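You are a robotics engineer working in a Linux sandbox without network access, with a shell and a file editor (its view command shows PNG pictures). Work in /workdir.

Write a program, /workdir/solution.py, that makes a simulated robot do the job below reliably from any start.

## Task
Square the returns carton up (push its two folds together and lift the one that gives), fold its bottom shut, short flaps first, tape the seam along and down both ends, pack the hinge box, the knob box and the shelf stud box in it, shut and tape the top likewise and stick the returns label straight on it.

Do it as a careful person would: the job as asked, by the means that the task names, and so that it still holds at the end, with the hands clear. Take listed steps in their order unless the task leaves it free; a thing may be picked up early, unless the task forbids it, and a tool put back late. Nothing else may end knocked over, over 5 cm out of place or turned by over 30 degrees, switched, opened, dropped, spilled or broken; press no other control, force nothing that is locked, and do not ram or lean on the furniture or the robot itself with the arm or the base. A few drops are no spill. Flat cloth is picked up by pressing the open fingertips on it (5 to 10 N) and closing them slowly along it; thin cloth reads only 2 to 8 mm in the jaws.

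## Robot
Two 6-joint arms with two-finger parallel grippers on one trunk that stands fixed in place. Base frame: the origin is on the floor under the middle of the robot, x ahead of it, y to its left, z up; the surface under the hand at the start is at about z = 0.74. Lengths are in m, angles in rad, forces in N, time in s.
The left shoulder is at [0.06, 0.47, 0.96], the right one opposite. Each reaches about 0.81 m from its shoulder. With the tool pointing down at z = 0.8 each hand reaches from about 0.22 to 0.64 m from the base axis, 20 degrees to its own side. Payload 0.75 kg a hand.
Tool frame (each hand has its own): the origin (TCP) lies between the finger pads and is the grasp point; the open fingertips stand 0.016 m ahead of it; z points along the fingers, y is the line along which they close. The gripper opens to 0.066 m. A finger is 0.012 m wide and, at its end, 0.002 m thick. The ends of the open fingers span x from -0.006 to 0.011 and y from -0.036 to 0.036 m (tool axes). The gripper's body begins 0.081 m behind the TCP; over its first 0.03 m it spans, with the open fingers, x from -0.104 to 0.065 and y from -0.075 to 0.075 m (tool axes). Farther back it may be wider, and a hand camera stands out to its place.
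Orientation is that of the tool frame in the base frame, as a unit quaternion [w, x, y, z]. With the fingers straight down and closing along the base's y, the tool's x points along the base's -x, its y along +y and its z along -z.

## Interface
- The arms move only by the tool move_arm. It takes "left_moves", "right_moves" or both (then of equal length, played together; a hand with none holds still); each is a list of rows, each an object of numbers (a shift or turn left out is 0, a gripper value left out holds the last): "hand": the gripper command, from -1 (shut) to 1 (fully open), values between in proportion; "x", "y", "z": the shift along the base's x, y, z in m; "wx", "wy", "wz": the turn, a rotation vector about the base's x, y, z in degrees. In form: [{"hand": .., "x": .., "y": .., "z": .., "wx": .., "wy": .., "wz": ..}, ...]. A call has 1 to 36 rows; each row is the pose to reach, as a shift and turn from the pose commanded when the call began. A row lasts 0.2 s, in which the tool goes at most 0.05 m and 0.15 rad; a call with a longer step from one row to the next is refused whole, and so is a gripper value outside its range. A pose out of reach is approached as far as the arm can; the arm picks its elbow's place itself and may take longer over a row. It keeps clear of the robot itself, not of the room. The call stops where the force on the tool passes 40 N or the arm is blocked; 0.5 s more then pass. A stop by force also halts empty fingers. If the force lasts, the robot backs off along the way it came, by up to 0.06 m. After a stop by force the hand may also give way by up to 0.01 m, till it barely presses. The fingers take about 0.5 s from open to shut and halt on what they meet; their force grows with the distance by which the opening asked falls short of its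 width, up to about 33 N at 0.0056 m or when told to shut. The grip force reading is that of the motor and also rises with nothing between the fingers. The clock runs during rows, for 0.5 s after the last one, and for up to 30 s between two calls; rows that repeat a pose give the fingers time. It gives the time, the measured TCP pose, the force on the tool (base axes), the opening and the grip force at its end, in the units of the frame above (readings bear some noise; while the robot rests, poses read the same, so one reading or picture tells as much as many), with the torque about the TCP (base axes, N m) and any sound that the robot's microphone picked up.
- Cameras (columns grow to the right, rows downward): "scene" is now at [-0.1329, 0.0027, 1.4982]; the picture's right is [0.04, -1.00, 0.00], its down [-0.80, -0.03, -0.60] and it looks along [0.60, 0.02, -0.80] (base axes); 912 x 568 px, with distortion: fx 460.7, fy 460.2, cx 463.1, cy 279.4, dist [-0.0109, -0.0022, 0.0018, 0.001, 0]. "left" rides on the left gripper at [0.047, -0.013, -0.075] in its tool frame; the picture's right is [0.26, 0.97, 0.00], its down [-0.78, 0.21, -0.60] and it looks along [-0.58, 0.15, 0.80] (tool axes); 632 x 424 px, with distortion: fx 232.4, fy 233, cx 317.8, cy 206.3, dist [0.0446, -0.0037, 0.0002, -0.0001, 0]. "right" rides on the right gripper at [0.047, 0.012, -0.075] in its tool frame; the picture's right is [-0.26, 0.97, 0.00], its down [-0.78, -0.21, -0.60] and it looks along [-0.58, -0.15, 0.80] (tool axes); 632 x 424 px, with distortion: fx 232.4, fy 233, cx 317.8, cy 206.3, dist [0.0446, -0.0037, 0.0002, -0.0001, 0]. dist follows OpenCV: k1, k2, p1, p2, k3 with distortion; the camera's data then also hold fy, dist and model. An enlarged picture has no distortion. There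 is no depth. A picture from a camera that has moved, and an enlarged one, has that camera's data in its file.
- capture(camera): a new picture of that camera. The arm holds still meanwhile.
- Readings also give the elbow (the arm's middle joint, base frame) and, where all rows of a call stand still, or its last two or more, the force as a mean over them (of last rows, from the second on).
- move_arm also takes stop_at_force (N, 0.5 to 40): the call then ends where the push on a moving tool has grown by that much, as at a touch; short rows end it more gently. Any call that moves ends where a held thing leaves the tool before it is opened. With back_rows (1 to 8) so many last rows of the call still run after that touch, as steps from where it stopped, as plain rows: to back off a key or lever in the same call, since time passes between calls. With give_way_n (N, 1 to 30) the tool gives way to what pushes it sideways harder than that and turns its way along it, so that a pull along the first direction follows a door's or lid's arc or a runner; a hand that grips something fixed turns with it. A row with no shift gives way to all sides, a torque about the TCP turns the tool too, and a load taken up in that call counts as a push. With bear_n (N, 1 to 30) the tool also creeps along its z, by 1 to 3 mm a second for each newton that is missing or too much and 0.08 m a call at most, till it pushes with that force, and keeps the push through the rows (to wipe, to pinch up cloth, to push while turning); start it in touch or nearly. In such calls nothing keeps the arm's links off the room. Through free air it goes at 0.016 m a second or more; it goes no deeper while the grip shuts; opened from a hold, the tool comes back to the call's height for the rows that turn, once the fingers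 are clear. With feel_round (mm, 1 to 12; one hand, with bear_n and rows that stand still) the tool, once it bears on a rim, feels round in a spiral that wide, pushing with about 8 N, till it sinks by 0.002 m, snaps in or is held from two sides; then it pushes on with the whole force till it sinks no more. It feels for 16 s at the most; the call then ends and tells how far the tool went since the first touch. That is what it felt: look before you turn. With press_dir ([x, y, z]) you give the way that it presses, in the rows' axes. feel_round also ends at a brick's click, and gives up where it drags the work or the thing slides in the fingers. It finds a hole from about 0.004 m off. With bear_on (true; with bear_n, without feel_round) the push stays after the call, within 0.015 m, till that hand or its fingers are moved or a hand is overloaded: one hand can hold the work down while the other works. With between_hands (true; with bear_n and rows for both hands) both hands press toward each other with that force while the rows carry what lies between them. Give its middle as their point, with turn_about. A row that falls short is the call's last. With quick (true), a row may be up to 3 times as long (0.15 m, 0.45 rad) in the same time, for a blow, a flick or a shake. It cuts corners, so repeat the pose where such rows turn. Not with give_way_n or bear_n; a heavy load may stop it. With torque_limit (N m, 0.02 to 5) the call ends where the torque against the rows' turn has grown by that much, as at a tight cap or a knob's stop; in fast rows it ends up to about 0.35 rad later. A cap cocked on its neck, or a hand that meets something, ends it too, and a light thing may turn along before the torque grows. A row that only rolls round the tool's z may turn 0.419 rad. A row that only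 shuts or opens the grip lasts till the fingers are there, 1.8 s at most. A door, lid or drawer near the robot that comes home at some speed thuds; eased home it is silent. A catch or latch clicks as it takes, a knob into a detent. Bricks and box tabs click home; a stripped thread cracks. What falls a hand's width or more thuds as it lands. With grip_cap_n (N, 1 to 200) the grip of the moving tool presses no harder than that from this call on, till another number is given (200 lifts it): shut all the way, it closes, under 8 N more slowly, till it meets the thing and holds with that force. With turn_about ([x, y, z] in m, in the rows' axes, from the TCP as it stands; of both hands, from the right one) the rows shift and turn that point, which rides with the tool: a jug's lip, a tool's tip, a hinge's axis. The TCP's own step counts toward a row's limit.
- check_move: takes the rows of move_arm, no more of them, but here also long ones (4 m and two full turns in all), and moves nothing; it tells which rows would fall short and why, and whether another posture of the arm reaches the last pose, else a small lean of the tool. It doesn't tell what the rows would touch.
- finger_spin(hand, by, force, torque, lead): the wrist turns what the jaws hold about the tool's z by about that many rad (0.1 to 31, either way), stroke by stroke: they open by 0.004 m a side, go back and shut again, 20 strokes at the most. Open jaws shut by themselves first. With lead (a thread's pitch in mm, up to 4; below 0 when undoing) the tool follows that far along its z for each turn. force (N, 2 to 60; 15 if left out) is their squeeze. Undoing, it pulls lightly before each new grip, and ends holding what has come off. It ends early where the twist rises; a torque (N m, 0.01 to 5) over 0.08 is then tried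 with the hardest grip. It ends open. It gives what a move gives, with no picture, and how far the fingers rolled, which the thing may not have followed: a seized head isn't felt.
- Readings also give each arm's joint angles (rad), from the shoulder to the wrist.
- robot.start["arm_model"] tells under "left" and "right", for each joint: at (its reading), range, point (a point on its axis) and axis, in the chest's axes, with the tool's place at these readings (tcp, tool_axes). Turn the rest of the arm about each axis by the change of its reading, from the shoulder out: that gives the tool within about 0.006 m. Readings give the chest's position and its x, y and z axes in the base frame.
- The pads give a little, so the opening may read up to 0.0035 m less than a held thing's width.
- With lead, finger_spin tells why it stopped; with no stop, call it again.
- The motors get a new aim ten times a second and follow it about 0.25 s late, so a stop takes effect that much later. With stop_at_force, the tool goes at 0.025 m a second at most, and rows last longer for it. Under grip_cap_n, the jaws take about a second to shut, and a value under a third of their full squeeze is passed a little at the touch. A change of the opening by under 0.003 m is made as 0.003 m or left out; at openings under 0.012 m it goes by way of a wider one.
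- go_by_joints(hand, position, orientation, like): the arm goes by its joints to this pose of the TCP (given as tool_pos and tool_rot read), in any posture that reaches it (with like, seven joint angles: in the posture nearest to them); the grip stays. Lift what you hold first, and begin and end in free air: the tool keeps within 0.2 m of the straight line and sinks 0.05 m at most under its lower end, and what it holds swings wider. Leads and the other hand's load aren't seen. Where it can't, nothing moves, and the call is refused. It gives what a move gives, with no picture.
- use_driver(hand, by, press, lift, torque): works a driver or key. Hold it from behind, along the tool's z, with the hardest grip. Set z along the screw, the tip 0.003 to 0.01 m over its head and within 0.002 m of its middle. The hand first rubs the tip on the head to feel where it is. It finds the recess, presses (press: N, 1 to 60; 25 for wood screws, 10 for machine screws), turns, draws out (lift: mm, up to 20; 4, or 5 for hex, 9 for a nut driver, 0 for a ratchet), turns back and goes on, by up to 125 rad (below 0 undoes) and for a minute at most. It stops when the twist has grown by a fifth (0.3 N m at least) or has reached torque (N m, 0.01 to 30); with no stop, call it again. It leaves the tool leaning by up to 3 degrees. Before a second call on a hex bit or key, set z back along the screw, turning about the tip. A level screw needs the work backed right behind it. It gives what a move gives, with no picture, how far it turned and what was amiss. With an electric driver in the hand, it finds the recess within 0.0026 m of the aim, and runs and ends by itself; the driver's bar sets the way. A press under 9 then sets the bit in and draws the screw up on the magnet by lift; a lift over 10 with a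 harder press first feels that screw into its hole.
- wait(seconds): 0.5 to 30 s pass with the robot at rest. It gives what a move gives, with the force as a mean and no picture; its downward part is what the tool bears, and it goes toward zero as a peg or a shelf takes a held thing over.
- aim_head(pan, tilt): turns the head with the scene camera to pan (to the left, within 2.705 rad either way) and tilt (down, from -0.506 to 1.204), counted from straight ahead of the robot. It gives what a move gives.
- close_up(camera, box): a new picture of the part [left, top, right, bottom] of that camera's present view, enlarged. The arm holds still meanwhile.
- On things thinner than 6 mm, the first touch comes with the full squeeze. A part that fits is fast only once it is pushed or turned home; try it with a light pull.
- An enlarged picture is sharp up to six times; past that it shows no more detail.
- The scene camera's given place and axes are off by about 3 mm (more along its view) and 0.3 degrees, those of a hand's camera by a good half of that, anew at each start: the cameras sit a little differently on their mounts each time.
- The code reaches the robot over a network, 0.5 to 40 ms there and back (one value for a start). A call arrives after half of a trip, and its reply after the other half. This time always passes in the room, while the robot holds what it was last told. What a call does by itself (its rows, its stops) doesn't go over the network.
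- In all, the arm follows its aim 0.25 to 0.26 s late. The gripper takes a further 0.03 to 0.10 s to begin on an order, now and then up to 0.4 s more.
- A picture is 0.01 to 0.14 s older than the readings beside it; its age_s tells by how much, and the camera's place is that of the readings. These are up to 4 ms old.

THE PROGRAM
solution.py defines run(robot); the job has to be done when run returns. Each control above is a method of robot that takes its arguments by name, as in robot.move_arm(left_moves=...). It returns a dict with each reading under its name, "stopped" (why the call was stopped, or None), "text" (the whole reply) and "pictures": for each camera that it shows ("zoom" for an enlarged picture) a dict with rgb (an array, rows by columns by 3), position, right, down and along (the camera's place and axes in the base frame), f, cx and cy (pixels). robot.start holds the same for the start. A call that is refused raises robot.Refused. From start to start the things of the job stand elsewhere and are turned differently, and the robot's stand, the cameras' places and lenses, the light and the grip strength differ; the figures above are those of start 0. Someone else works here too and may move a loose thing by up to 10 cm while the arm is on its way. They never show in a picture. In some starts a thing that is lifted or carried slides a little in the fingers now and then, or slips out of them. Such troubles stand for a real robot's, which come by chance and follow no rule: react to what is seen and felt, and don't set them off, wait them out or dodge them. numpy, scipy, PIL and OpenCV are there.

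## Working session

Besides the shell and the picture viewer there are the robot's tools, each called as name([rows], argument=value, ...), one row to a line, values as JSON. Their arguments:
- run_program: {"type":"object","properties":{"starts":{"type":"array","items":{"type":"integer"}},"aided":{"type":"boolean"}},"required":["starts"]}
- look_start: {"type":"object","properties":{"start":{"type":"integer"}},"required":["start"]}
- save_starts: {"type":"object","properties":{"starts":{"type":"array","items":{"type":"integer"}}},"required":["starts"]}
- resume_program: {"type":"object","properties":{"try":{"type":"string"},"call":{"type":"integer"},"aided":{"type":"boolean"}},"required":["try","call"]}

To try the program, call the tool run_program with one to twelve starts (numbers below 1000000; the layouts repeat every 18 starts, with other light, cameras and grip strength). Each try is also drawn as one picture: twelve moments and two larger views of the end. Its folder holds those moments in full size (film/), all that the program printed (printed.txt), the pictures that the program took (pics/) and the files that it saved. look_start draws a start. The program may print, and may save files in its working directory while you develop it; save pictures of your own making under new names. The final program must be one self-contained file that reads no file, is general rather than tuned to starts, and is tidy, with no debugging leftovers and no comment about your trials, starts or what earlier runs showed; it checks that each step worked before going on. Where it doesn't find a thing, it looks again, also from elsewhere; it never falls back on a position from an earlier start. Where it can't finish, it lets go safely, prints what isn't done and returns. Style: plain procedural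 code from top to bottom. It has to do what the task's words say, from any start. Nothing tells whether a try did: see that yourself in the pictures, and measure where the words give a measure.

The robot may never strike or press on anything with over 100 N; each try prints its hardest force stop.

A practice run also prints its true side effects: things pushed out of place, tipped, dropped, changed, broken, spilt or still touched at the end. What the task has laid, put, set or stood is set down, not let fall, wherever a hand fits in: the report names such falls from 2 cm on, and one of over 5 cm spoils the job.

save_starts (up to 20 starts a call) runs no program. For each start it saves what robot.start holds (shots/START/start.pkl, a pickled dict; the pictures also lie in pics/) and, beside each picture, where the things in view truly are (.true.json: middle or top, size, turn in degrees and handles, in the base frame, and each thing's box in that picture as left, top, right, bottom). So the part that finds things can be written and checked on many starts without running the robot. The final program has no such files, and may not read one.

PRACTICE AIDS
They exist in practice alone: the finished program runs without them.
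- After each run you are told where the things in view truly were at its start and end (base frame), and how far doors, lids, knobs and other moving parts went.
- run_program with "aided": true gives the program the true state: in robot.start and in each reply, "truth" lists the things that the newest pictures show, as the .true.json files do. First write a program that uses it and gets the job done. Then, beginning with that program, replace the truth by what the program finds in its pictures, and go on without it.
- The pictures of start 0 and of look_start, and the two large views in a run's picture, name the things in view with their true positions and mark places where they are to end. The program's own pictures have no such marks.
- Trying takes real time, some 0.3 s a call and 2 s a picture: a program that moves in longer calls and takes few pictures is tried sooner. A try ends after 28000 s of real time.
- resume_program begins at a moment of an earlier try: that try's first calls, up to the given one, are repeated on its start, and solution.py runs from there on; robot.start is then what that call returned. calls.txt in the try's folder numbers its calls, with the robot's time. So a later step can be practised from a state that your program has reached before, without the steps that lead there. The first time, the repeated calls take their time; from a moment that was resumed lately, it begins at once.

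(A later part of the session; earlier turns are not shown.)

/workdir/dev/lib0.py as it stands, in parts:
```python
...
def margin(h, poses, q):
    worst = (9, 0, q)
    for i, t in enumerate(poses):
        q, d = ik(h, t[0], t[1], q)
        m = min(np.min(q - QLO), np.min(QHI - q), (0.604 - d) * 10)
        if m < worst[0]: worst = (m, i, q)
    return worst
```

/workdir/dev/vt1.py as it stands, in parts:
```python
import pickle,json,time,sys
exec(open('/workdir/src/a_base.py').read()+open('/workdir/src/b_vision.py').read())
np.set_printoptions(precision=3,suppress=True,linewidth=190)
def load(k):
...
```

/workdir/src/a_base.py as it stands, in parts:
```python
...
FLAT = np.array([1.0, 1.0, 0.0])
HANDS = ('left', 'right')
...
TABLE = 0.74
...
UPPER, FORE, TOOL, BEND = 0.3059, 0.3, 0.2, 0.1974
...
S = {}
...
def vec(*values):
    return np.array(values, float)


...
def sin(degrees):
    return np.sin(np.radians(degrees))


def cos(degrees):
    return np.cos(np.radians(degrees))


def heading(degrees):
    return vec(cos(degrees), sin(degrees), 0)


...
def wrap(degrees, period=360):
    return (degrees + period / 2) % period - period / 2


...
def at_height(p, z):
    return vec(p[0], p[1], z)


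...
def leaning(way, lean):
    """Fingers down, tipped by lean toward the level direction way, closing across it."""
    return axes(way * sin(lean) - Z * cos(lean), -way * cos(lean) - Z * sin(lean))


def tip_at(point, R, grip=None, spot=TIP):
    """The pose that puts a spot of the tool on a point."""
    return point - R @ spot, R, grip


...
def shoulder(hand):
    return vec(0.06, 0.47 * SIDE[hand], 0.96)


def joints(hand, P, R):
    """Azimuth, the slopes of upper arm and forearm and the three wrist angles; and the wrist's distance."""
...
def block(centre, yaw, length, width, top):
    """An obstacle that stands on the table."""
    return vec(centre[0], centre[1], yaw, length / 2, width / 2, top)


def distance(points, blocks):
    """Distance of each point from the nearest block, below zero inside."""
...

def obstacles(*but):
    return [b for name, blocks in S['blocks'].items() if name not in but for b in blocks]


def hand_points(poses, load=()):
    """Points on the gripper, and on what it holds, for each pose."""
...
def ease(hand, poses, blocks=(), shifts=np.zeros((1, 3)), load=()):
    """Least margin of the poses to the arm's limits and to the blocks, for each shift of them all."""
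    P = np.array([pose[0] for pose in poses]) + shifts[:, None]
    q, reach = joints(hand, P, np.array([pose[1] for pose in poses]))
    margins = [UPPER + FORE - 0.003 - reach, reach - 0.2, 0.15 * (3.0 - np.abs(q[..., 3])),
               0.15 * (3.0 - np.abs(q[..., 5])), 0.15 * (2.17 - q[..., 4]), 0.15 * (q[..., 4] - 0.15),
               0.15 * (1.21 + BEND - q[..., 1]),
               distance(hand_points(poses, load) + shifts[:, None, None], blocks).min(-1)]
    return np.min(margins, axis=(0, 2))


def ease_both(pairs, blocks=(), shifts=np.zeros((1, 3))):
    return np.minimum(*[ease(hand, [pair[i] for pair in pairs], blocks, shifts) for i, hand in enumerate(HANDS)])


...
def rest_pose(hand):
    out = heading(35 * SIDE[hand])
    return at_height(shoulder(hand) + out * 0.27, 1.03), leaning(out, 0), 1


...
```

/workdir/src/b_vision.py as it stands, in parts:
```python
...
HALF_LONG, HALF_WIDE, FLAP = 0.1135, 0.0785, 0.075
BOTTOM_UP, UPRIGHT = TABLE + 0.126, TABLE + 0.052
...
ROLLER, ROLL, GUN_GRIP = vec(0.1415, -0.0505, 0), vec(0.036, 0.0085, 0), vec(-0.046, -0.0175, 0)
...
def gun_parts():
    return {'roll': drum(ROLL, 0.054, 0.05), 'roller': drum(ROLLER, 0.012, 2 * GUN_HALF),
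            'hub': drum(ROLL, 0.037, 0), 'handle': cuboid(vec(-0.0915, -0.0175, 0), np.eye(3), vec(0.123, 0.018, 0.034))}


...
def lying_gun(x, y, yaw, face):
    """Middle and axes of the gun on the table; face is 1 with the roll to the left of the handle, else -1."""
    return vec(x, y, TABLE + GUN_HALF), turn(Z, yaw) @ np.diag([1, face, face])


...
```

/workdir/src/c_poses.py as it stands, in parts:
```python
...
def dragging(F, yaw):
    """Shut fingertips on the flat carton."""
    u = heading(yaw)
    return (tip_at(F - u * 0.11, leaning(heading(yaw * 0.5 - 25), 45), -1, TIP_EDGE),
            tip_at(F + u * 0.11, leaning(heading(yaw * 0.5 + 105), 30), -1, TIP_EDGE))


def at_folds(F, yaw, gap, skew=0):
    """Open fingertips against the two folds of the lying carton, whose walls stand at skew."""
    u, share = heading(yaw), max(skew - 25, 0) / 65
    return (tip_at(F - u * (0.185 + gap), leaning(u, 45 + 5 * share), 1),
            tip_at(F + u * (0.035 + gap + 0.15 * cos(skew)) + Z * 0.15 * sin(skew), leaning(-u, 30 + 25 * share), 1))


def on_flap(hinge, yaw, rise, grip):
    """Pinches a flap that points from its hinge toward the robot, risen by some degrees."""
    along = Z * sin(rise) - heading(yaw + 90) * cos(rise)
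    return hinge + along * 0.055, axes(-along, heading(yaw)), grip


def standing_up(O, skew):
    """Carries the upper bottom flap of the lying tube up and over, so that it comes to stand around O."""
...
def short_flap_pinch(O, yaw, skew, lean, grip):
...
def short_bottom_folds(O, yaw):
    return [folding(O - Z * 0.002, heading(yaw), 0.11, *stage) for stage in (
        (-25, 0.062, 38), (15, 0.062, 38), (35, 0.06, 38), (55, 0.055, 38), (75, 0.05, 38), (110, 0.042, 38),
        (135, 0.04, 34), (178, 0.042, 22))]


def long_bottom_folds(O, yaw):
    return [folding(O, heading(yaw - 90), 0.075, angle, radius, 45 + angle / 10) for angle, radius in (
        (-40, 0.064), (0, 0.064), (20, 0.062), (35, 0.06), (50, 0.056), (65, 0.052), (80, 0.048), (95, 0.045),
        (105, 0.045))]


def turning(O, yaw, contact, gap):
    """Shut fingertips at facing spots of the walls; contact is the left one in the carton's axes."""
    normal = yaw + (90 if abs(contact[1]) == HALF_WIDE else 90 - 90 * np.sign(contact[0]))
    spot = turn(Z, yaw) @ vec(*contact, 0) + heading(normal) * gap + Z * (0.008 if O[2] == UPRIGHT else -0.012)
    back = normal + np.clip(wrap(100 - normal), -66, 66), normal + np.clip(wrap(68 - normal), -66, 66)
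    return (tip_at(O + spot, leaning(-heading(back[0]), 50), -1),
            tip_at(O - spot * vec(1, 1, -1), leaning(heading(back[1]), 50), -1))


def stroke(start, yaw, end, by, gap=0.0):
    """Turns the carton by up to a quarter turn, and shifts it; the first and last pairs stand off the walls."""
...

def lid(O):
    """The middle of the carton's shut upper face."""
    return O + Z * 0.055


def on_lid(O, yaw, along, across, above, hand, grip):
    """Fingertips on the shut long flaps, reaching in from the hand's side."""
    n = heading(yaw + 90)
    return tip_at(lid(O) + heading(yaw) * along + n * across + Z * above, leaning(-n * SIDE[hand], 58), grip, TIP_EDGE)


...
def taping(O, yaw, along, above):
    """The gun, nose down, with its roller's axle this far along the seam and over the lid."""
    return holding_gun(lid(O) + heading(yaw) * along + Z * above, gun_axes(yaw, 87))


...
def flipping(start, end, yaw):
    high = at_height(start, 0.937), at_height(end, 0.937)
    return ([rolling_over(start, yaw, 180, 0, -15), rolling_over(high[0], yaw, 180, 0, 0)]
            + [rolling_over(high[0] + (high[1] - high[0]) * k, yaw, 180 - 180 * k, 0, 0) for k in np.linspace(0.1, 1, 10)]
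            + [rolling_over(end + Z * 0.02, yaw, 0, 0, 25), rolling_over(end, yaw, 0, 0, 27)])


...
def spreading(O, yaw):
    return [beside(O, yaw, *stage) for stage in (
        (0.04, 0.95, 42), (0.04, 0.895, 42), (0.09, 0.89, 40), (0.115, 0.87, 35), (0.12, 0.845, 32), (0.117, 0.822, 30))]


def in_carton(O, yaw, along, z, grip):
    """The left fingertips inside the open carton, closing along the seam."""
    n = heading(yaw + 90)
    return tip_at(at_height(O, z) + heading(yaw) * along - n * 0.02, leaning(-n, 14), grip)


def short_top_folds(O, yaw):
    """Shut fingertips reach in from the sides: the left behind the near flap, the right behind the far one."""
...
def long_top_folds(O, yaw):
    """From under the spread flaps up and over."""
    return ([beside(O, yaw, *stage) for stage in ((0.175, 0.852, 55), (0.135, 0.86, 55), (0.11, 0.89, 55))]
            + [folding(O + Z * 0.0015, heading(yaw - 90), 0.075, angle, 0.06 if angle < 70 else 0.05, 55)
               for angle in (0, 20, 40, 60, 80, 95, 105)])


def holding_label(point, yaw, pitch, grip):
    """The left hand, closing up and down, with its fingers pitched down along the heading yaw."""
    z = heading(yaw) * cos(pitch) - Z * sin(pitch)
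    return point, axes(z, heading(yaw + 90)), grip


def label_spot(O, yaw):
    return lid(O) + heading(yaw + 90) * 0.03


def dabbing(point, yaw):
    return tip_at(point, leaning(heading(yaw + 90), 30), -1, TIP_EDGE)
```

```bash
cd /workdir && cat > dev/pl1.py <<'E'
import pickle,time,sys
exec(''.join(open('/workdir/src/'+f).read() for f in ('a_base.py','b_vision.py','c_poses.py')))
np.set_printoptions(precision=3,suppress=True,linewidth=190)
ROBOT=[block((-0.1, 0), 0, 0.57, 1.4, 0.83)] + [block(shoulder(hand), 0, 0.14, 0.14, 1.0) for hand in HANDS]
xs=np.arange(0.33,0.56,0.02); ys=np.arange(0.1,-0.32,-0.02)
G=np.array([(x,y,0) for x in xs for y in ys])
def groups(h):
    B,U=Z*BOTTOM_UP,Z*UPRIGHT; u=heading(h)
    g={}
    g['pinch']=[short_flap_pinch(B,-90,s,l,-1) for s,l in ((60,15),(90,5),(143,5))]
    g['short']=short_bottom_folds(B,-90)
    g['spin1']=stroke(B,-90,B,h+90)
    g['long']=long_bottom_folds(B,h)
    g['tapeB']=[(on_lid(B,h,-0.045,-0.022,0,'left',0),taping(B,h,a,z)) for a,z in ((-0.01,0.012),(0.13,0.04),(0.14,-0.05))]
    g['tapeU']=[(on_lid(U,h,-0.045,-0.022,0,'left',0),taping(U,h,a,z)) for a,z in ((-0.01,0.012),(0.13,0.04),(0.14,-0.05))]
    g['cw1B']=stroke(B,h,B,-90); g['cw2B']=stroke(B,h-90,B,-90)
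    g['cw1U']=stroke(U,h,U,-90); g['cw2U']=stroke(U,h-90,U,-90)
    g['flip']=flipping(B,U,h)
    g['spread']=spreading(U,h)
    g['pack']=[(in_carton(U,h,a,z,1),rest_pose('right')) for a in (-0.06,0.06) for z in (0.76,0.96)]
    g['shortT']=short_top_folds(U,h); g['longT']=long_top_folds(U,h)
    g['label']=[(holding_label(label_spot(U,h)-u*0.055+Z*z,h,20,1),dabbing(label_spot(U,h)+u*0.04,h)) for z in (0.01,0.08)]
    return g
if __name__=='__main__':
  for h in map(float,sys.argv[1:]):
    g=groups(h); M={}
    for n,p in g.items():
        l=ease('left',[q[0] for q in p],ROBOT,G); r=ease('right',[q[1] for q in p],ROBOT,G) if n!='pack' else l*0+1
        M[n]=np.where(l<0,np.where(r<0,'#','L'),np.where(r<0,'R',np.where(np.minimum(l,r)<0.012,'+','.'))).reshape(len(xs),-1)
    names=list(M); print('h',h,'y from %.2f to %.2f'%(ys[0],ys[-1]))
    for k in range(0,len(names),8):
        print('     '+' '.join(n.ljust(len(ys)) for n in names[k:k+8]))
        for i in range(len(xs))[::-1]: print('%.2f '%xs[i]+' '.join(''.join(M[n][i]) for n in names[k:k+8]))
E
python3 dev/pl1.py -15
```

```text
h -15.0 y from 0.10 to -0.30
     pinch                 short                 spin1                 long                  tapeB                 tapeU                 cw1B                  cw2B                 
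0.55 RR++LLLLLLLLLLLLLLLLL RRRR+.+LLLLLLLLLLLLLL LLLLLLLLLLLLLLLLLLLLL ++LLLLLLLLLLLLLLLLLLL RRRRRRR############## RRRRRRRR#######LLLLLL RRRRRRRRR############ RRRR#################
0.53 R+..+LLLLLLLLLLLLLLLL RR+.....+LLLLLLLLLLLL LLLLLLLLLLLLLLLLLLLLL ...++LLLLLLLLLLLLLLLL RRRRRRRRR#####LLLLLLL RRRRRRRRRLLLLLLLLLLLL RRRRRRRRRRR########## RRRRRR###LLLLLLLLLLLL
0.51 +....+LLLLLLLLLLLLLLL R+.......+LLLLLLLLLLL LLLLLLLLLLLLLLLLLLLLL ......+LLLLLLLLLLLLLL RRRRRRRRR+LLLLLLLLLLL RRRRRRR+.+LLLLLLLLLLL RRRRRRRRRRRR######### RRRRR+++LLLLLLLLLLLLL
0.49 ......+LLLLLLLLLLLLLL +.........+LLLLLLLLLL LLLLLLLLLLLLLLLLLLLLL .......+LLLLLLLLLLLLL RRRRRRR+..+LLLLLLLLLL RRRR++....+LLLLLLLLLL RRRRRRRRRR++++LLLLLLL RRR+.....+LLLLLLLLLLL
0.47 .......+LLLLLLLLLLLLL ...........+LLLLLLLLL #LLLLLLLLLLLLLLLLLLLL .........+LLLLLLLLLLL RRRR++.....+LLLLLLLLL RRR+.......+LLLLLLLLL RRRRRRR++.....+LLLLLL R++.......+LLLLLLLLLL
0.45 .......+LLLLLLLLLLLLL ............+LLLLLLLL R++LLLLLLLLLLLLLLLLLL ..........+LLLLLLLLLL RRR+........+LLLLLLLL R+..........+LLLLLLLL RRRR++.........+LLLLL R++.........LLLLLLLLL
0.43 ........+LLLLLLLLLLLL .............+LLLLLLL R+++++LLLLLLLLL#####L ...........+LLLLLLLLL R+...........+LLLLLLL +............+LLLLLLL RR++............+LLLL RR++.........+LLLLLLL
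0.41 .........LLLLLLLLLLLL ..............+LLLLLL R+++..++LLLL######### ............+LLLLLLLL +.............LLLLLLL ..............+LLLLLL R+...........+++++LLL RR++........+RR######
0.39 .........+LLLLLLLLLLL ...............LLLLLL RRR++...+LL########## .............+LLLLLLL ..............+LLLLLL ...............LLLLLL ++........+RRRRRRR+LL RR++......+RRRRR#####
0.37 ..........+LLLLLLLLLL ...............+LLLLL RRRRRR++.+R########## ..............+LLLLLL ...............+LLLLL ...............+LLLLL L+......+RRRRR###RR## RR++.....+RRRRRR#####
0.35 ..........+LLLLLLLLLL ................+LLLL RRRRRRRR+RRR######### ...............+LLLLL ................LLLLL ................LLLLL LL.....+RRRRR#####RR# RRRRR++.+RRRRRRRR####
0.33 ...........LLLLLLLLLL ................+LLLL ++RRRRRRRRRRR######## +..............+LLLLL ................+LLLL ................+LLLL ##++..+RRRRR######RRR ##RRRRRRRRRRRRR######
     cw1U                  cw2U                  flip                  spread                pack                  shortT                longT                 label                
0.55 RRRRRRRR############# RRR################## ........++LLLLLLLLLLL R+LLLLLLLLLLLLLLLLLLL LLLLLLLLLLLLLLLLLLLLL RRRRRRRRR###LLLLLLLLL ...+LLLLLLLLLLLLLLLLL RRRRRRRRRR+.+LLLLLLLL
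0.53 RRRRRRRRRR########### RRRRRR#####LLLLLLLLL# ..........+LLLLLLLLLL +..+LLLLLLLLLLLLLLLLL LLLLLLLLLLLLLLLLLLLLL RRRRRRRRRRLLLLLLLLLLL .....+LLLLLLLLLLLLLLL RRRRRRRR+....LLLLLLLL
0.51 RRRRRRRRRRR########## RRRRRRRLLLLLLLLLLLLLL ...........++LLLLLLLL .....+LLLLLLLLLLLLLLL LLLLLLLLLLLLLLLLLLLLL RRRRRRRR+.+LLLLLLLLLL .......+LLLLLLLLLLLLL RRRRRRR+.....+LLLLLLL
0.49 RRRRRRRRRRRRRLLLLLLLL RRRR++..+LLLLLLLLLLLL .............+LLLLLLL .......+LLLLLLLLLLLLL LLLLLLLLLLLLLLLLLLLLL RRRRRRR+...LLLLLLLLLL .........LLLLLLLLLLLL RRRRRR........LLLLLLL
0.47 RRRRRRRR++...+LLLLLLL RR+.......+LLLLLLLLLL ..............+LLLLLL ........+LLLLLLLLLLLL LLLLLLLLLLLLLLLLLLLLL RRRRRR.....+LLLLLLLLL ..........+LLLLLLLLLL RRRR+.........+LLLLLL
0.45 RRRRR++.......+LLLLLL +..........+LLLLLLLLL ...............+LLLLL .........+LLLLLLLLLLL LLLLLLLLLLLLLLLLLLLLL RRRR+.......+LLLLLLLL ...........+LLLLLLLLL RRR+..........+LLLLLL
0.43 RRR++..........+LLLLL +...........+LLLLLLLL ................+LLLL ..........+LLLLLLLLLL +LLLLLLLLLLLLLLLLLLLL RRR+........+LLLLLLLL ............+LLLLLLLL RRR............LLLLLL
0.41 R++++++++++++++++LLLL +...........+R####### .................+LLL ...........+LLLLLLLLL .+LLLLLLLLLLLLLLLLLLL RR+..........+LLLLLLL .............+LLLLLLL RR+............LLLLLL
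0.39 +++++++++++RRRRR##LLL +++++++++++RRRR###### ............+++++++LL ............+LLLLLLLL ..+LLLLLLLLLLLLLLLLLL R+......+....+LLLLLLL ..............+LLLLLL R+.............+LLLLL
0.37 L++++++++RRRRRR###### RRRRRRRRRRRRRRRR##### ........++++++RRR++LL .............+LLLLLLL ...+LLLLLLLLLLLLLLLLL R...+++++++...+LLLLLL ...............LLLLLL ++++++++++++++++LLLLL
0.35 #####L############### RRRRRRRRRRRRRRRRR#### .....+++++RRRRRRRRRR# ..............+LLLLLL ....+LLLLLLLLLLLLLLLL +..++++L++++..+LLLLLL ........+++RR+++LLLLL LLLLLLLLLLLLLLLLLLLLL
0.33 ##################### ##RRRRRRRRRRRRRRR#### +++++++RRRRRRRRRRRRRR ...............LLLLLL .....+LLLLLLLLLLLLLLL .+++LLLLLL+++..LLLLLL +.....++RRRRRRRRRLLLL LLLLLLLLLLLLLLLLLLLLL
```

```bash
cd /workdir && python3 - <<'E'
import re
s=open('src/c_poses.py').read()
a=s.index('def turning('); b=s.index('def lid(')
s=s[:a]+'''def turning(O, yaw, normal, gap, offset=0.0):
    """Shut fingertips on two facing walls; normal is the heading that the left one of them faces."""
    half = HALF_LONG if abs(wrap(normal - yaw, 180)) < 45 else HALF_WIDE
    spot, middle = heading(normal) * (half + gap) + heading(normal + 90) * offset, O + Z * (0.018 if O[2] == UPRIGHT else -0.005)
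    back = normal + np.clip(108 - normal, -28, 28), normal + np.clip(72 - normal, -28, 28)
    return (tip_at(middle + spot, leaning(-heading(back[0]), 58), -1), tip_at(middle - spot, leaning(heading(back[1]), 58), -1))


def turning_round(O):
    """The ends of the strokes that turn the carton all the way round."""
    return [turning(O, normal - side, normal, 0.02) for normal in (44, 90, 136) for side in (0, 90)]


'''+s[b:]
open('src/c_poses.py','w').write(s)
E
cat > dev/pl2.py <<'E'
import pickle,time,sys
exec(''.join(open('/workdir/src/'+f).read() for f in ('a_base.py','b_vision.py','c_poses.py')))
np.set_printoptions(precision=3,suppress=True,linewidth=190)
ROBOT=[block((-0.1, 0), 0, 0.57, 1.4, 0.83)] + [block(shoulder(hand), 0, 0.14, 0.14, 1.0) for hand in HANDS]
L=pickle.load(open('dev/layouts.pkl','rb'))
xs=np.arange(0.30,0.56,0.01); ys=np.arange(0.12,-0.25,-0.01)
G=np.array([(x,y,0) for x in xs for y in ys])
def scene(l):
    c,a=l['label']; B={'robot':ROBOT,'leaflet':l['leaflet'],'feeder':[block(c+heading(a)*0.026,a,0.12,0.118,0.815),block(c,a,0.114,0.076,0.815)]}
    o,R=lying_gun(*l['gun']); y=l['gun'][2]
    B['gun']=[block(o+R@ROLL,y,0.1,0.1,0.8),block(o+R@vec(-0.09,-0.0175,0),y,0.13,0.024,0.79),block(o+R@vec(0.11,-0.035,0),y,0.09,0.06,0.8)]
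    return B
def gun_load():
    offset,in_hand=(vec(-0.044, 0.0175, -0.007), np.diag([-1.0, 1, -1]))
    P=gun_parts(); return offset+np.vstack([P['roll'][::2],P['roller'][::6]])@in_hand.T
def foot(O,yaw,r=None):
    u,n=heading(yaw),heading(yaw+90)
    return np.array([at_height(O,0.76)+u*a*HALF_LONG+n*b*HALF_WIDE for a in (-1,-.5,0,.5,1) for b in (-1,0,1)])
def ev(k,verbose=False):
    l=L[k]; S['blocks']=scene(l); ob=obstacles(); B,U=Z*BOTTOM_UP,Z*UPRIGHT
    circ=np.array([heading(a)*0.138+Z*0.76 for a in range(0,360,15)])
    turnclear=distance(circ+G[:,None],ob[3:]).min(1)
    tB=np.minimum(ease_both(turning_round(B),ob,G),np.minimum(turnclear,G[:,0]-l['near']-0.115))
    tU=np.minimum(ease_both(turning_round(U),ob,G),np.minimum(turnclear,G[:,0]-l['near']-0.085))
    A=np.minimum(ease_both([short_flap_pinch(B,-90,s,le,-1) for s,le in ((90,10),(143,10))]+short_bottom_folds(B,-90),ob,G),np.minimum(distance(foot(B,-90)+G[:,None],ob[3:]).min(1),G[:,0]-l['near']-0.09))
    out='%2d '%k
    def best(M): i=np.argmax(M); return '%3.0f (%.2f %5.2f)'%(M[i]*1000,*G[i,:2])
    out+='A'+best(A)+' tB'+best(tB)+' tU'+best(tU)
    rb=[];rc=[];rd=[]
    for h in range(-50,36,10):
        fc=distance(foot(B,h)+G[:,None],ob[3:]).min(1)
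        tp=lambda O:np.minimum(ease('right',[taping(O,h,a,z) for a,z in ((-0.01,0.012),(0.13,0.03),(0.135,-0.05))],ob[:-3],G,gun_load()),ease('left',[on_lid(O,h,-0.045,-0.022,0,'left',0)],ob,G))
        Mb=np.min([ease_both(long_bottom_folds(B,h),ob,G),tp(B),fc,G[:,0]-l['near']-0.115],0)
        Mc=np.min([ease_both(spreading(U,h)+short_top_folds(U,h)+long_top_folds(U,h),ob,G),ease('left',[in_carton(U,h,a,z,0.5) for a in (-0.03,0.03) for z in (0.77,0.88)],ob,G),fc,G[:,0]-l['near']-0.085],0)
        Md=np.min([tp(U),fc,G[:,0]-l['near']-0.085],0)
        rb.append((Mb.max(),h,best(Mb))); rc.append((Mc.max(),h,best(Mc))); rd.append((np.minimum(Mc,Md).max(),h,best(np.minimum(Mc,Md))))
    for n,r in (('B',rb),('C',rc),('CD',rd)): m=max(r); out+=' %s h%3d %s'%(n,m[1],m[2])
    print(out)
if __name__=='__main__':
    for k in map(int,sys.argv[1:]) if sys.argv[1:] else range(18): ev(k)
E
time python3 dev/pl2.py
```

```text
 0 A 69 (0.39 -0.03) tB 39 (0.41 -0.01) tU  7 (0.41 -0.09) B h-10  70 (0.41 -0.07) C h 10  30 (0.34 -0.02) CD h 10  30 (0.34 -0.02)
 1 A 75 (0.39 -0.02) tB 39 (0.41 -0.01) tU  4 (0.40 -0.07) B h  0  50 (0.39 -0.14) C h 10  30 (0.34 -0.02) CD h 10  30 (0.34 -0.02)
 2 A 71 (0.46  0.02) tB 30 (0.44  0.00) tU 18 (0.43 -0.02) B h-20  40 (0.45 -0.01) C h-20  23 (0.41  0.04) CD h-20  23 (0.41  0.04)
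 3 A 85 (0.40  0.00) tB 33 (0.40  0.03) tU  9 (0.40 -0.01) B h  0  40 (0.38 -0.03) C h 10  30 (0.34 -0.02) CD h 10  30 (0.34 -0.02)
 4 A 55 (0.43  0.00) tB 31 (0.44  0.00) tU  9 (0.41  0.06) B h-20  40 (0.45 -0.01) C h-20  23 (0.41  0.04) CD h-20  23 (0.41  0.04)
 5 A 50 (0.43 -0.03) tB 30 (0.43 -0.01) tU  9 (0.41  0.06) B h-20  40 (0.45 -0.01) C h-20  23 (0.41  0.04) CD h-20  23 (0.41  0.04)
 6 A 96 (0.43  0.03) tB 43 (0.42  0.00) tU 21 (0.43  0.00) B h-10  61 (0.42 -0.07) C h 10  26 (0.36 -0.02) CD h 10  26 (0.36 -0.02)
 7 A 50 (0.47  0.04) tB 14 (0.46  0.00) tU 17 (0.44  0.00) B h-20  25 (0.47  0.00) C h-20   9 (0.43  0.04) CD h-20   9 (0.43  0.04)
 8 A 55 (0.38  0.12) tB 36 (0.40 -0.06) tU 10 (0.40  0.00) B h-10  58 (0.41 -0.08) C h 10  29 (0.35 -0.03) CD h 10  29 (0.35 -0.03)
 9 A 32 (0.35 -0.09) tB -1 (0.36 -0.07) tU-11 (0.35  0.06) B h  0  20 (0.36 -0.05) C h 10   9 (0.32 -0.07) CD h 10   9 (0.32 -0.07)
10 A 35 (0.35 -0.09) tB 21 (0.41 -0.09) tU -7 (0.43  0.08) B h  0  51 (0.40 -0.11) C h 10  20 (0.33 -0.05) CD h 10  20 (0.33 -0.05)
11 A 65 (0.39 -0.03) tB 36 (0.40 -0.06) tU 10 (0.40  0.00) B h-10  59 (0.41 -0.06) C h 10  29 (0.35 -0.03) CD h 10  29 (0.35 -0.03)
12 A 33 (0.41  0.04) tB 10 (0.41 -0.08) tU  6 (0.40 -0.05) B h  0  30 (0.43 -0.13) C h 10  15 (0.39 -0.01) CD h-20   9 (0.38  0.00)
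13 A 35 (0.35 -0.09) tB 21 (0.41 -0.09) tU -7 (0.43  0.08) B h  0  45 (0.38 -0.06) C h 10  21 (0.33 -0.05) CD h 10  21 (0.33 -0.05)
14 A 53 (0.37 -0.06) tB 36 (0.40 -0.06) tU  3 (0.41 -0.10) B h  0  50 (0.39 -0.08) C h 10  30 (0.34 -0.02) CD h 10  30 (0.34 -0.02)
15 A 80 (0.45  0.03) tB 35 (0.43  0.00) tU 21 (0.43  0.00) B h-10  44 (0.44 -0.07) C h-20  23 (0.41  0.04) CD h-20  23 (0.41  0.04)
16 A 49 (0.37 -0.06) tB 30 (0.40 -0.07) tU -1 (0.37  0.01) B h-10  49 (0.40 -0.04) C h 10  29 (0.35 -0.03) CD h 10  29 (0.35 -0.03)
17 A 60 (0.44  0.04) tB 31 (0.44  0.00) tU 14 (0.42  0.04) B h-20  40 (0.45 -0.01) C h-20  23 (0.41  0.04) CD h-20  23 (0.41  0.04)
real	2m34.619s
user	2m16.484s
sys	0m5.110s
```

```bash
cd /workdir && python3 - <<'E'
s=open('src/c_poses.py').read()
a=s.index('def turning('); b=s.index('def lid(')
s=s[:a]+'''def turning(O, yaw, normal, gap, shut=True):
    """Shut fingertips on two facing walls; normal is the heading that the left one of them faces.

    The hands lie flatter and lower on a carton that is not shut, to keep off its standing flaps.
    """
    half = HALF_LONG if abs(wrap(normal - yaw, 180)) < 45 else HALF_WIDE
    lean, swerve, height = (42, 40, 0.03) if shut else (58, 28, -0.005)
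    spot, middle = heading(normal) * (half + gap), O + Z * height
    back = normal + np.clip(112 - normal, -swerve, swerve), normal + np.clip(68 - normal, -swerve, swerve)
    return (tip_at(middle + spot, leaning(-heading(back[0]), lean), -1),
            tip_at(middle - spot, leaning(heading(back[1]), lean), -1))


def turning_round(O, shut=True):
    """The ends of the strokes that turn the carton all the way round."""
    return [turning(O, normal - side, normal, 0.02, shut) for normal in (44, 136) for side in (0, 90)]


'''+s[b:]
open('src/c_poses.py','w').write(s)
s=open('src/a_base.py').read()
a=s.index("    margins = [UPPER"); b=s.index('def ease_both')
s=s[:a]+'''    margin = np.min([UPPER + FORE - 0.003 - reach, reach - 0.2, 0.15 * (3.0 - np.abs(q[..., 3])),
                     0.15 * (3.0 - np.abs(q[..., 5])), 0.15 * (2.17 - q[..., 4]), 0.15 * (q[..., 4] - 0.15),
                     0.15 * (1.21 + BEND - q[..., 1])], axis=(0, 2))
    hopeful = margin > -0.02
    points = hand_points(poses, load).reshape(-1, 3)
    margin[hopeful] = np.minimum(margin[hopeful], clearance(points, blocks, shifts[hopeful]))
    return margin


'''+s[b:]
a=s.index('def obstacles(')
s=s[:a]+'''def clearance(points, blocks, shifts):
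    """Least distance of the points from the blocks, up to 0.04, for each level shift of them all."""
    least = np.full(len(shifts), 0.04)
    for one in blocks:
        low = points[points[:, 2] < one[5] + 0.04]
        if len(low) and len(shifts):
            least = np.minimum(least, distance(low + shifts[:, None], [one]).min(1))
    return least


'''+s[a:]
open('src/a_base.py','w').write(s)
E
sed -i "s/out+='A'+best(A)+' tB'+best(tB)/out+='A'+best(A)+' tO'+best(np.min([A,turnclear,ease_both([turning(B,y,n,0.02,False) for y,n in ((-90,90),(-45,135),(-45,45),(0,90))],ob,G)],0))+' tB'+best(tB)/" dev/pl2.py; time python3 dev/pl2.py 0 7 9 10 12 16
```

```text
 0 A 40 (0.36  0.02) tO 38 (0.43 -0.02) tB 25 (0.45 -0.01) tU 18 (0.47 -0.01) B h  0  40 (0.38 -0.03) C h 10  30 (0.34 -0.02) CD h 10  30 (0.34 -0.02)
 7 A 40 (0.46  0.08) tO 30 (0.45 -0.01) tB 24 (0.47  0.00) tU 20 (0.47  0.00) B h-20  25 (0.47  0.00) C h-20   9 (0.43  0.04) CD h-20   9 (0.43  0.04)
 9 A 32 (0.35 -0.09) tO -6 (0.37 -0.08) tB 15 (0.37 -0.13) tU -7 (0.38  0.06) B h  0  20 (0.36 -0.05) C h 10   9 (0.32 -0.07) CD h 10   9 (0.32 -0.07)
10 A 35 (0.35 -0.09) tO 15 (0.40 -0.09) tB 19 (0.38 -0.14) tU  4 (0.45 -0.08) B h  0  40 (0.38 -0.06) C h 10  20 (0.33 -0.05) CD h 10  20 (0.33 -0.05)
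12 A 33 (0.41  0.04) tO 16 (0.40 -0.08) tB 12 (0.42 -0.11) tU  5 (0.38  0.00) B h  0  30 (0.43 -0.13) C h 10  15 (0.39 -0.01) CD h-20   9 (0.38  0.00)
16 A 40 (0.36 -0.04) tO 24 (0.41 -0.07) tB 19 (0.43 -0.08) tU  6 (0.45 -0.06) B h  0  40 (0.39 -0.05) C h 10  29 (0.35 -0.03) CD h 10  29 (0.35 -0.03)
real	0m23.605s
user	0m14.381s
sys	0m3.075s
```

```bash
cd /workdir && cat > dev/why.py <<'E'
def why(hand,poses,blocks=(),load=()):
    P=np.array([p[0] for p in poses]); q,reach=joints(hand,P,np.array([p[1] for p in poses]))
    m=np.array([UPPER+FORE-0.003-reach,reach-0.2,0.15*(3-np.abs(q[:,3])),0.15*(3-np.abs(q[:,5])),0.15*(2.17-q[:,4]),0.15*(q[:,4]-0.15),0.15*(1.21+BEND-q[:,1])])
    N=['far','near','q4','q6','q5hi','q5lo','q2']; pts=hand_points(poses,load)
    for i in range(len(poses)):
        j=m[:,i].argmin(); d=[distance(pts[i],[b]) for b in blocks]; k=int(np.argmin([x.min() for x in d])) if d else 0
        print(hand,i,N[j],'%.0f'%(m[j,i]*1000),('block %d pt %d %.0f'%(k,d[k].argmin(),d[k].min()*1000)) if d else '')
E
cat > dev/t.py <<'E'
exec(open('dev/pl2.py').read().split("if __name__")[0]+open('dev/why.py').read())
S['blocks']=scene(L[10]); ob=obstacles()
for O in (vec(0.40,-0.07,UPRIGHT),):
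    p=turning_round(O)
    for i,h in enumerate(HANDS): why(h,[q[i] for q in p],ob)
E
python3 dev/t.py
```

```text
left 0 q2 49 block 7 pt 4 31
left 1 q2 53 block 7 pt 4 31
left 2 q5lo -6 block 0 pt 11 47
left 3 q5lo -3 block 0 pt 11 61
right 0 q5lo 29 block 0 pt 0 47
right 1 q5lo 25 block 0 pt 0 61
right 2 q2 80 block 4 pt 11 80
right 3 q2 86 block 4 pt 11 106
```

```bash
cd /workdir && python3 - <<'E'
s=open('src/c_poses.py').read()
s=s.replace("""    back = normal + np.clip(112 - normal, -swerve, swerve), normal + np.clip(68 - normal, -swerve, swerve)
    return (tip_at(middle + spot, leaning(-heading(back[0]), lean), -1),
            tip_at(middle - spot, leaning(heading(back[1]), lean), -1))
""","""    way = heading(normal + np.clip(90 - normal, -swerve, swerve))
    return tip_at(middle + spot, leaning(-way, lean), -1), tip_at(middle - spot, leaning(way, lean), -1)
""").replace("(42, 40, 0.03) if shut","(38, 42, 0.03) if shut")
open('src/c_poses.py','w').write(s)
E
python3 dev/pl2.py 0 7 9 10 12 16
```

```text
 0 A 40 (0.36  0.02) tO 40 (0.40 -0.05) tB 40 (0.38  0.01) tU 39 (0.41 -0.07) B h  0  40 (0.38 -0.03) C h 10  30 (0.34 -0.02) CD h 10  30 (0.34 -0.02)
 7 A 40 (0.46  0.08) tO 30 (0.45 -0.01) tB 23 (0.47  0.00) tU 36 (0.46 -0.01) B h-20  25 (0.47  0.00) C h-20   9 (0.43  0.04) CD h-20   9 (0.43  0.04)
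 9 A 32 (0.35 -0.09) tO 11 (0.35 -0.09) tB 30 (0.37  0.12) tU 20 (0.34 -0.11) B h  0  20 (0.36 -0.05) C h 10   9 (0.32 -0.07) CD h 10   9 (0.32 -0.07)
10 A 35 (0.35 -0.09) tO 24 (0.38 -0.08) tB 39 (0.38 -0.11) tU 34 (0.39 -0.12) B h  0  40 (0.38 -0.06) C h 10  20 (0.33 -0.05) CD h 10  20 (0.33 -0.05)
12 A 33 (0.41  0.04) tO 16 (0.40 -0.08) tB 12 (0.42 -0.10) tU 30 (0.40 -0.10) B h  0  30 (0.43 -0.13) C h 10  15 (0.39 -0.01) CD h-20   9 (0.38  0.00)
16 A 40 (0.36 -0.04) tO 36 (0.39 -0.07) tB 40 (0.39 -0.07) tU 37 (0.41 -0.09) B h  0  40 (0.39 -0.05) C h 10  29 (0.35 -0.03) CD h 10  29 (0.35 -0.03)
```

```bash
cd /workdir && cat > dev/t.py <<'E'
exec(open('dev/pl2.py').read().split("if __name__")[0]+open('dev/why.py').read())
def hinge(F,yaw,skew): return F+heading(yaw)*(0.15*cos(skew)-0.075)-heading(yaw+90)*0.05+Z*(0.004+0.15*sin(skew))
def needs(F,yaw,sh):
    ob=obstacles()
    a=ease_both([at_folds(F,yaw,0.02)]+[at_folds(F,yaw,0,s) for s in (40,98)],ob,sh)
    b=ease('right',[on_flap(hinge(F,yaw,48)-heading(yaw+90)*k,yaw,45,0.6) for k in (0,0.02)],ob,sh)
    pts=np.array([F+heading(yaw)*a*0.185+heading(yaw+90)*b*0.125 for a in np.linspace(-1,1,9) for b in np.linspace(-1,1,5)])
    c=clearance(pts,ob[3:],sh)
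    return a,b,c
xs=np.arange(0.30,0.56,0.01); ys=np.arange(0.0,-0.35,-0.01)
G=np.array([(x,y,0) for x in xs for y in ys])
for k in range(18):
    l=L[k]; S['blocks']=scene(l); F=vec(*l['flat'][:2],TABLE); yaw=l['flat'][2]
    s='%2d now %s %s'%(k,np.round(l['flat'],2),[int(v[0]*1000) for v in needs(F,yaw,np.zeros((1,3)))])
    r=[]
    for y in (-105,-90,-75):
        M=np.min([*needs(Z*TABLE,y,G),G[:,0]-l['near']-0.06],0); sc=np.minimum(M,0.025)-0.05*np.linalg.norm(G-F*FLAT,axis=1); i=sc.argmax(); s+=' | %d: %3.0f (%.2f %.2f)'%(y,M[i]*1000,*G[i,:2])
    ob=obstacles(); B=Z*BOTTOM_UP
    M=np.min([ease('right',standing_up(B,48),ob,G),ease_both([short_flap_pinch(B,-90,60,15,1)],ob,G),G[:,0]-l['near']-0.09,clearance(foot(B,-90),ob[3:],G)],0); i=M.argmax(); s+=' W %3.0f (%.2f %.2f)'%(M[i]*1000,*G[i,:2])
    print(s, [int(ease(h,[dragging(F,yaw)[i]],ob)[0]*1000) for i,h in enumerate(HANDS)])
E
python3 dev/t.py
```

```text
 0 now [  0.37  -0.21 -89.76] [34, 40, 40] | -105:  26 (0.37 -0.21) | -90:  32 (0.37 -0.21) | -75:  27 (0.37 -0.17) W  40 (0.36 -0.06) [1, 33]
 1 now [  0.45  -0.17 -78.23] [7, 40, 40] | -105:  27 (0.39 -0.18) | -90:  26 (0.40 -0.19) | -75:  27 (0.39 -0.17) W  40 (0.36 -0.06) [2, 40]
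 2 now [  0.47  -0.16 -94.1 ] [-11, 40, 38] | -105:  25 (0.41 -0.14) | -90:  26 (0.42 -0.09) | -75:  29 (0.47 -0.06) W  40 (0.43 -0.13) [29, 31]
 3 now [   0.36   -0.11 -112.74] [-3, 40, 18] | -105:   2 (0.34 -0.10) | -90:  15 (0.30 -0.05) | -75:   7 (0.38 -0.03) W  40 (0.36 -0.06) [40, 2]
 4 now [  0.43  -0.23 -90.93] [-3, 40, 33] | -105:  25 (0.38 -0.20) | -90:  25 (0.39 -0.20) | -75:  25 (0.41 -0.14) W  40 (0.42 -0.12) [17, 40]
 5 now [  0.5   -0.23 -99.48] [-42, 40, 37] | -105:  25 (0.38 -0.20) | -90:  28 (0.43 -0.19) | -75:  26 (0.45 -0.15) W  40 (0.42 -0.12) [-36, 39]
 6 now [  0.44  -0.15 -83.35] [-13, 40, 5] | -105:  25 (0.38 -0.10) | -90:  25 (0.35 -0.04) | -75:  25 (0.43 0.00) W  40 (0.37 -0.07) [7, -6]
 7 now [  0.49  -0.24 -57.87] [-19, 3, 40] | -105:  25 (0.42 -0.13) | -90:  26 (0.47 -0.21) | -75:  27 (0.47 -0.21) W  30 (0.45 -0.14) [2, 40]
 8 now [   0.39   -0.21 -116.31] [-42, 40, 40] | -105:  23 (0.36 -0.23) | -90:  40 (0.39 -0.21) | -75:  26 (0.39 -0.19) W  40 (0.37 -0.07) [11, 23]
 9 now [  0.3   -0.32 -89.  ] [9, -58, 40] | -105:   7 (0.34 -0.29) | -90:   6 (0.38 -0.26) | -75: -12 (0.33 -0.21) W  40 (0.36 -0.11) [2, 5]
10 now [   0.38   -0.23 -110.6 ] [-6, 40, 40] | -105:  12 (0.35 -0.27) | -90:  25 (0.31 -0.22) | -75:  29 (0.38 -0.18) W  40 (0.36 -0.09) [13, 25]
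11 now [  0.39  -0.21 -96.51] [31, 40, 40] | -105:  26 (0.36 -0.22) | -90:  26 (0.38 -0.21) | -75:  27 (0.38 -0.18) W  40 (0.36 -0.06) [20, 29]
12 now [   0.48   -0.33 -109.26] [-121, 40, 5] | -105:  12 (0.36 -0.26) | -90:  31 (0.41 -0.25) | -75:  27 (0.42 -0.19) W  40 (0.42 -0.14) [-106, 40]
13 now [  0.36  -0.24 -89.53] [-13, 20, 40] | -105:  12 (0.35 -0.27) | -90:  27 (0.31 -0.21) | -75:  27 (0.37 -0.18) W  40 (0.35 -0.09) [6, 38]
14 now [   0.39   -0.22 -122.45] [-55, 40, 30] | -105:  17 (0.35 -0.23) | -90:  25 (0.31 -0.17) | -75:  26 (0.38 -0.13) W  40 (0.36 -0.06) [-11, 17]
15 now [  0.48  -0.12 -93.6 ] [9, 40, 40] | -105:  26 (0.44 -0.10) | -90:  27 (0.45 -0.09) | -75:  25 (0.51 -0.08) W  40 (0.41 -0.11) [38, 29]
16 now [  0.37  -0.2  -82.87] [-20, 34, 17] | -105:   3 (0.34 -0.19) | -90:  27 (0.32 -0.09) | -75:  14 (0.38 -0.08) W  40 (0.36 -0.06) [-9, 11]
17 now [  0.48  -0.26 -59.21] [-29, 5, 5] | -105:  25 (0.38 -0.20) | -90:  27 (0.40 -0.23) | -75:  26 (0.42 -0.14) W  40 (0.42 -0.12) [-8, 0]
```

```bash
cd /workdir && for i in 30 31 32 37 38 46; do echo "#### e$i"; cat dev/e$i.py; done; cat runs/048_start0/printed.txt | cut -c1-200 | tail -25; ls runs/049_start0/pics runs/066_start0/pics
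```

```text
#### e30
def run(robot):
    init(robot); look_truth()
    move(left=rel('left',-Z*0.008+X*0.003),v=0.05); cs()
    O,u,n,t,T=carton(); top=O[2]+0.054; C=A(O[0],O[1],top); near=C-u*0.1135; h=rot(Z,4)@u
    P,R=gun_true(); off=-n*0.003
    for s,tl in ((0.0,50),(-0.06,45),(-0.11,42),(-0.122,42)):
        move(right=gun(C+u*s+Z*0.003+off,tl,h),v=0.05); rp('top')
    for a,b,tl in ((0.016,0.0,40),(0.016,0.008,38),(0.004,0.012,36),(-0.008,0.016,34),(-0.014,0.03,33),(-0.014,0.045,33),(-0.014,0.06,33)):
        move(right=gun(near-u*a-Z*b+off,tl,h),v=0.04); rp('down')
    move(right=[rel('right',-u*0.04),rel('right',-u*0.04+Z*0.1),gun(A(0.45,-0.3,0.95),50,u)])
    zoom(near-Z*0.02,0.16,pic=snap())
#### e31
def run(robot):
    init(robot); look_truth(); learn_grip()
    O,u,n,t,T=carton(); top=O[2]+0.054; C=A(O[0],O[1],top); far=C+u*0.1135; h=u
    move(right=[gun(far+A(0.04,-0.15,0.06),80,h),gun(far+u*0.04+Z*0.02,86,h),gun(far+u*0.035-Z*0.04,86,h)]); look_truth(); learn_grip(); rp('pre')
    for a,b in ((0.012,0.04),(0.0,0.04),(-0.010,0.04),(-0.018,0.04),(-0.018,0.02),(-0.018,0.005),(-0.018,-0.005)):
        move(right=gun(far+u*a-Z*b,86-a*150,h),v=0.03); rp('far')
    move(right=[gun(far+u*0.03,88,h),gun(far+u*0.08+A(0,-0.08,-0.06),90,h)]); snap('right')
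#### e32
def run(robot):
    init(robot); S['r']=robot.aim_head(pan=-0.4,tilt=0.9)
    move(right=gun(A(0.55,-0.25,0.92),70,hd(-10)))
    put_gun(A(0.502,-0.543,0.769),10)
    R=ori(hd(105),25)
    move(right=[(A(0.45,-0.3,0.98),ori(hd(50),20)),(A(0.55,-0.14,0.9),R,1)]); snap('right')
#### e37
def run(robot):
    init(robot); look_truth(); O,u,n=upright(); top=O[2]+0.055; C=A(O[0],O[1],top); E=A(0.011,0,0.016); d=-n
    move(left=[tip(C-d*0.025+Z*0.002,ori(d,58),1,E),tip(C+d*0.014-u*0.045+Z*0.006,ori(d,58),0,E),tip(C+d*0.014-u*0.045-Z*0.014,ori(d,58),0,E)],v=0.05); cs('press')
    move(right=rel('right',A(0,-0.05,0.06))); cs('alone'); zoom(C,0.25,pic=snap())
    move(right=(A(0.3,-0.35,1.05),DOWN,1)); zoom(A(0.53,0.2,0.81),0.2,pic=snap())
    for t in S['cap'].get('truth',[]):
        if 'label' in t['name']: print(t)
#### e38
def centre(P,tilt,u,n=2):
    for i in range(n):
        look_truth(); learn_grip(); move(right=gun(P,tilt,u)); Q,R=gun_true()
        if np.linalg.norm(Q-P)<0.003: break
        c,Rc=S['cmd']['right']; move(right=(c+P-Q,None))
def run(robot):
    init(robot); S['r']=robot.aim_head(pan=-0.4,tilt=0.9)
    move(right=(A(0.33,-0.3,1.0),DOWN)); look_truth()
    pick_gun(0,-0.046)
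    S['r']=robot.aim_head(pan=-0.1,tilt=0.9); look_truth()
    O,u,n=upright(); top=O[2]+0.055; C=A(O[0],O[1],top)
    move(right=[gun(A(0.5,-0.25,0.95),55,hd(-15)),gun(C+u*0.10+Z*0.05,58,u)]); centre(C+u*0.10+Z*0.03,58,u); rp('pre')
    move(right=rel('right',-Z*0.05),v=0.04); rp('press')
    move(right=rel('right',-u*0.07),v=0.04); rp('pull')
    move(left=rel('left',Z*0.025)); move(left=rel('left',n*0.066)); move(left=rel('left',-Z*0.045),v=0.05); cs()
    zoom(C,0.3,pic=snap())
    O,u,n=upright(); C=A(O[0],O[1],top); near=C-u*0.1135; h=u; off=n*0.0
    for s,tl in ((0.0,50),(-0.06,45),(-0.11,42),(-0.122,42)):
        move(right=gun(C+u*s-Z*(0.012 if s>-0.115 else 0.004)+off,tl,h),v=0.05); pass
    for a,b,tl in ((0.016,0.0,40),(0.016,0.008,38),(0.004,0.012,38),(-0.008,0.016,38),(-0.014,0.03,38),(-0.014,0.045,38),(-0.014,0.055,38)):
        move(right=gun(near-u*a-Z*b+off,tl,h),v=0.04); pass
    move(right=[rel('right',-u*0.04),rel('right',-u*0.04+Z*0.1),gun(A(0.45,-0.3,0.95),50,u)])
    move(left=rel('left',Z*0.1+n*0.1))
    zoom(C,0.3,pic=snap())
    S['r']=robot.aim_head(pan=-0.4,tilt=0.9)
    move(right=gun(A(0.55,-0.25,0.92),70,hd(-10)))
    put_gun(A(0.502,-0.543,0.769),10)
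    move(left=(A(0.25,0.4,1.05),DOWN,1)); S['r']=robot.aim_head(pan=0.1,tilt=0.9); zoom(A(0.53,0.2,0.81),0.2,pic=snap())
    look_truth(); b=truth('returns label'); d=hd(b['yaw']+90); E=A(*b['centre'])-d*0.057
    for sg in (1,-1):
        R=pinch_rot(d,30,sg); print(sg,ik('left',E,R,A(*S['r']['left_joint angles'])),ik('left',C-u*0.05+n*0.03,pinch_rot(u,25,sg),A(*S['r']['left_joint angles'])))
def pinch_rot(d,p,sg):
    p=np.radians(p); return frame(d*np.cos(p)-Z*np.sin(p),sg*(d*np.sin(p)+Z*np.cos(p)))
#### e46
def run(robot):
    init(robot); look_truth(); O,u,n=upright(); top=O[2]+0.055; C=A(O[0],O[1],top)
    move(right=[(None,None,-1)]*3,grip_cap_n=200)
    for s,side,o in ((-0.099,7,0),(-0.055,7,-0.015),(-0.011,7,0.012),(0.033,7,-0.03)):
        R=rot(u,-side)@gun_rot(55,u); P=C+u*s+n*o+Z*0.035
        for i in range(2):
            look_truth(); learn_grip(); move(right=gun_at(P,R)); Q,_=gun_true()
        move(right=rel('right',P-Q)); move(right=rel('right',-Z*0.05),v=0.05); wp('press %s'%((s,side,o),),u)
        move(right=rel('right',-u*0.008),v=0.04); wp('   ',u); move(right=rel('right',Z*0.06))
    move(right=gun(C+Z*0.06-n*0.2,55,u)); zoom(C,0.2,pic=snap())
pre u 0.153 n 0.007 z 0.864 tilt 84 [0.5, 0.0, -2.7] [  1.   3. -11.] slip [6. 3. 2.] 0.0218 [ 0.377 -0.025] 
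far u 0.127 n -0.007 z 0.851 tilt 86 [6.9, 2.9, -4.9] [  7.   0. -30.] slip [4. 4. 1.] 0.0218 [ 0.377 -0.025] 
far u 0.125 n -0.005 z 0.852 tilt 86 [7.7, 2.6, -5.9] [ 11.  -3. -28.] slip [4. 5. 0.] 0.0216 [ 0.377 -0.025] 
far u 0.126 n -0.008 z 0.853 tilt 85 [8.9, 3.2, -5.7] [ 13.  -4. -27.] slip [ 6.  5. -1.] 0.0218 [ 0.377 -0.025] 
far u 0.126 n -0.006 z 0.853 tilt 84 [10.2, 3.3, -4.7] [ 15.  -6. -25.] slip [ 2.  6. -3.] 0.0222 [ 0.377 -0.025] 
far u 0.125 n -0.006 z 0.863 tilt 84 [4.3, 0.2, -7.2] [ 15.  -6. -34.] slip [ 3.  6. -4.] 0.0224 [ 0.377 -0.025] 
far u 0.124 n -0.006 z 0.878 tilt 85 [4.9, 0.4, -6.7] [ 15.  -6. -34.] slip [ 2.  6. -4.] 0.0224 [ 0.377 -0.025] 
far u 0.127 n -0.006 z 0.888 tilt 84 [4.4, 0.7, -6.6] [ 15.  -6. -34.] slip [ 3.  6. -4.] 0.0224 [ 0.377 -0.025] 
runs/049_start0/pics:
279_right.json
279_right.png
283_scene.json
283_scene.png
289_right.json
289_right.png

runs/066_start0/pics:
431_scene.json
431_scene.png
434_scene.json
434_scene.png
442_scene.json
442_scene.png
444_scene.json
444_scene.png
447_scene.json
447_scene.png
456_scene.json
456_scene.png
461_scene.json
461_scene.png
462_zoom.json
462_zoom.png
468_scene.json
468_scene.png
469_zoom.json
469_zoom.png
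475_scene.json
475_scene.png
476_zoom.json
476_zoom.png
482_scene.json
482_scene.png
483_zoom.json
483_zoom.png
```

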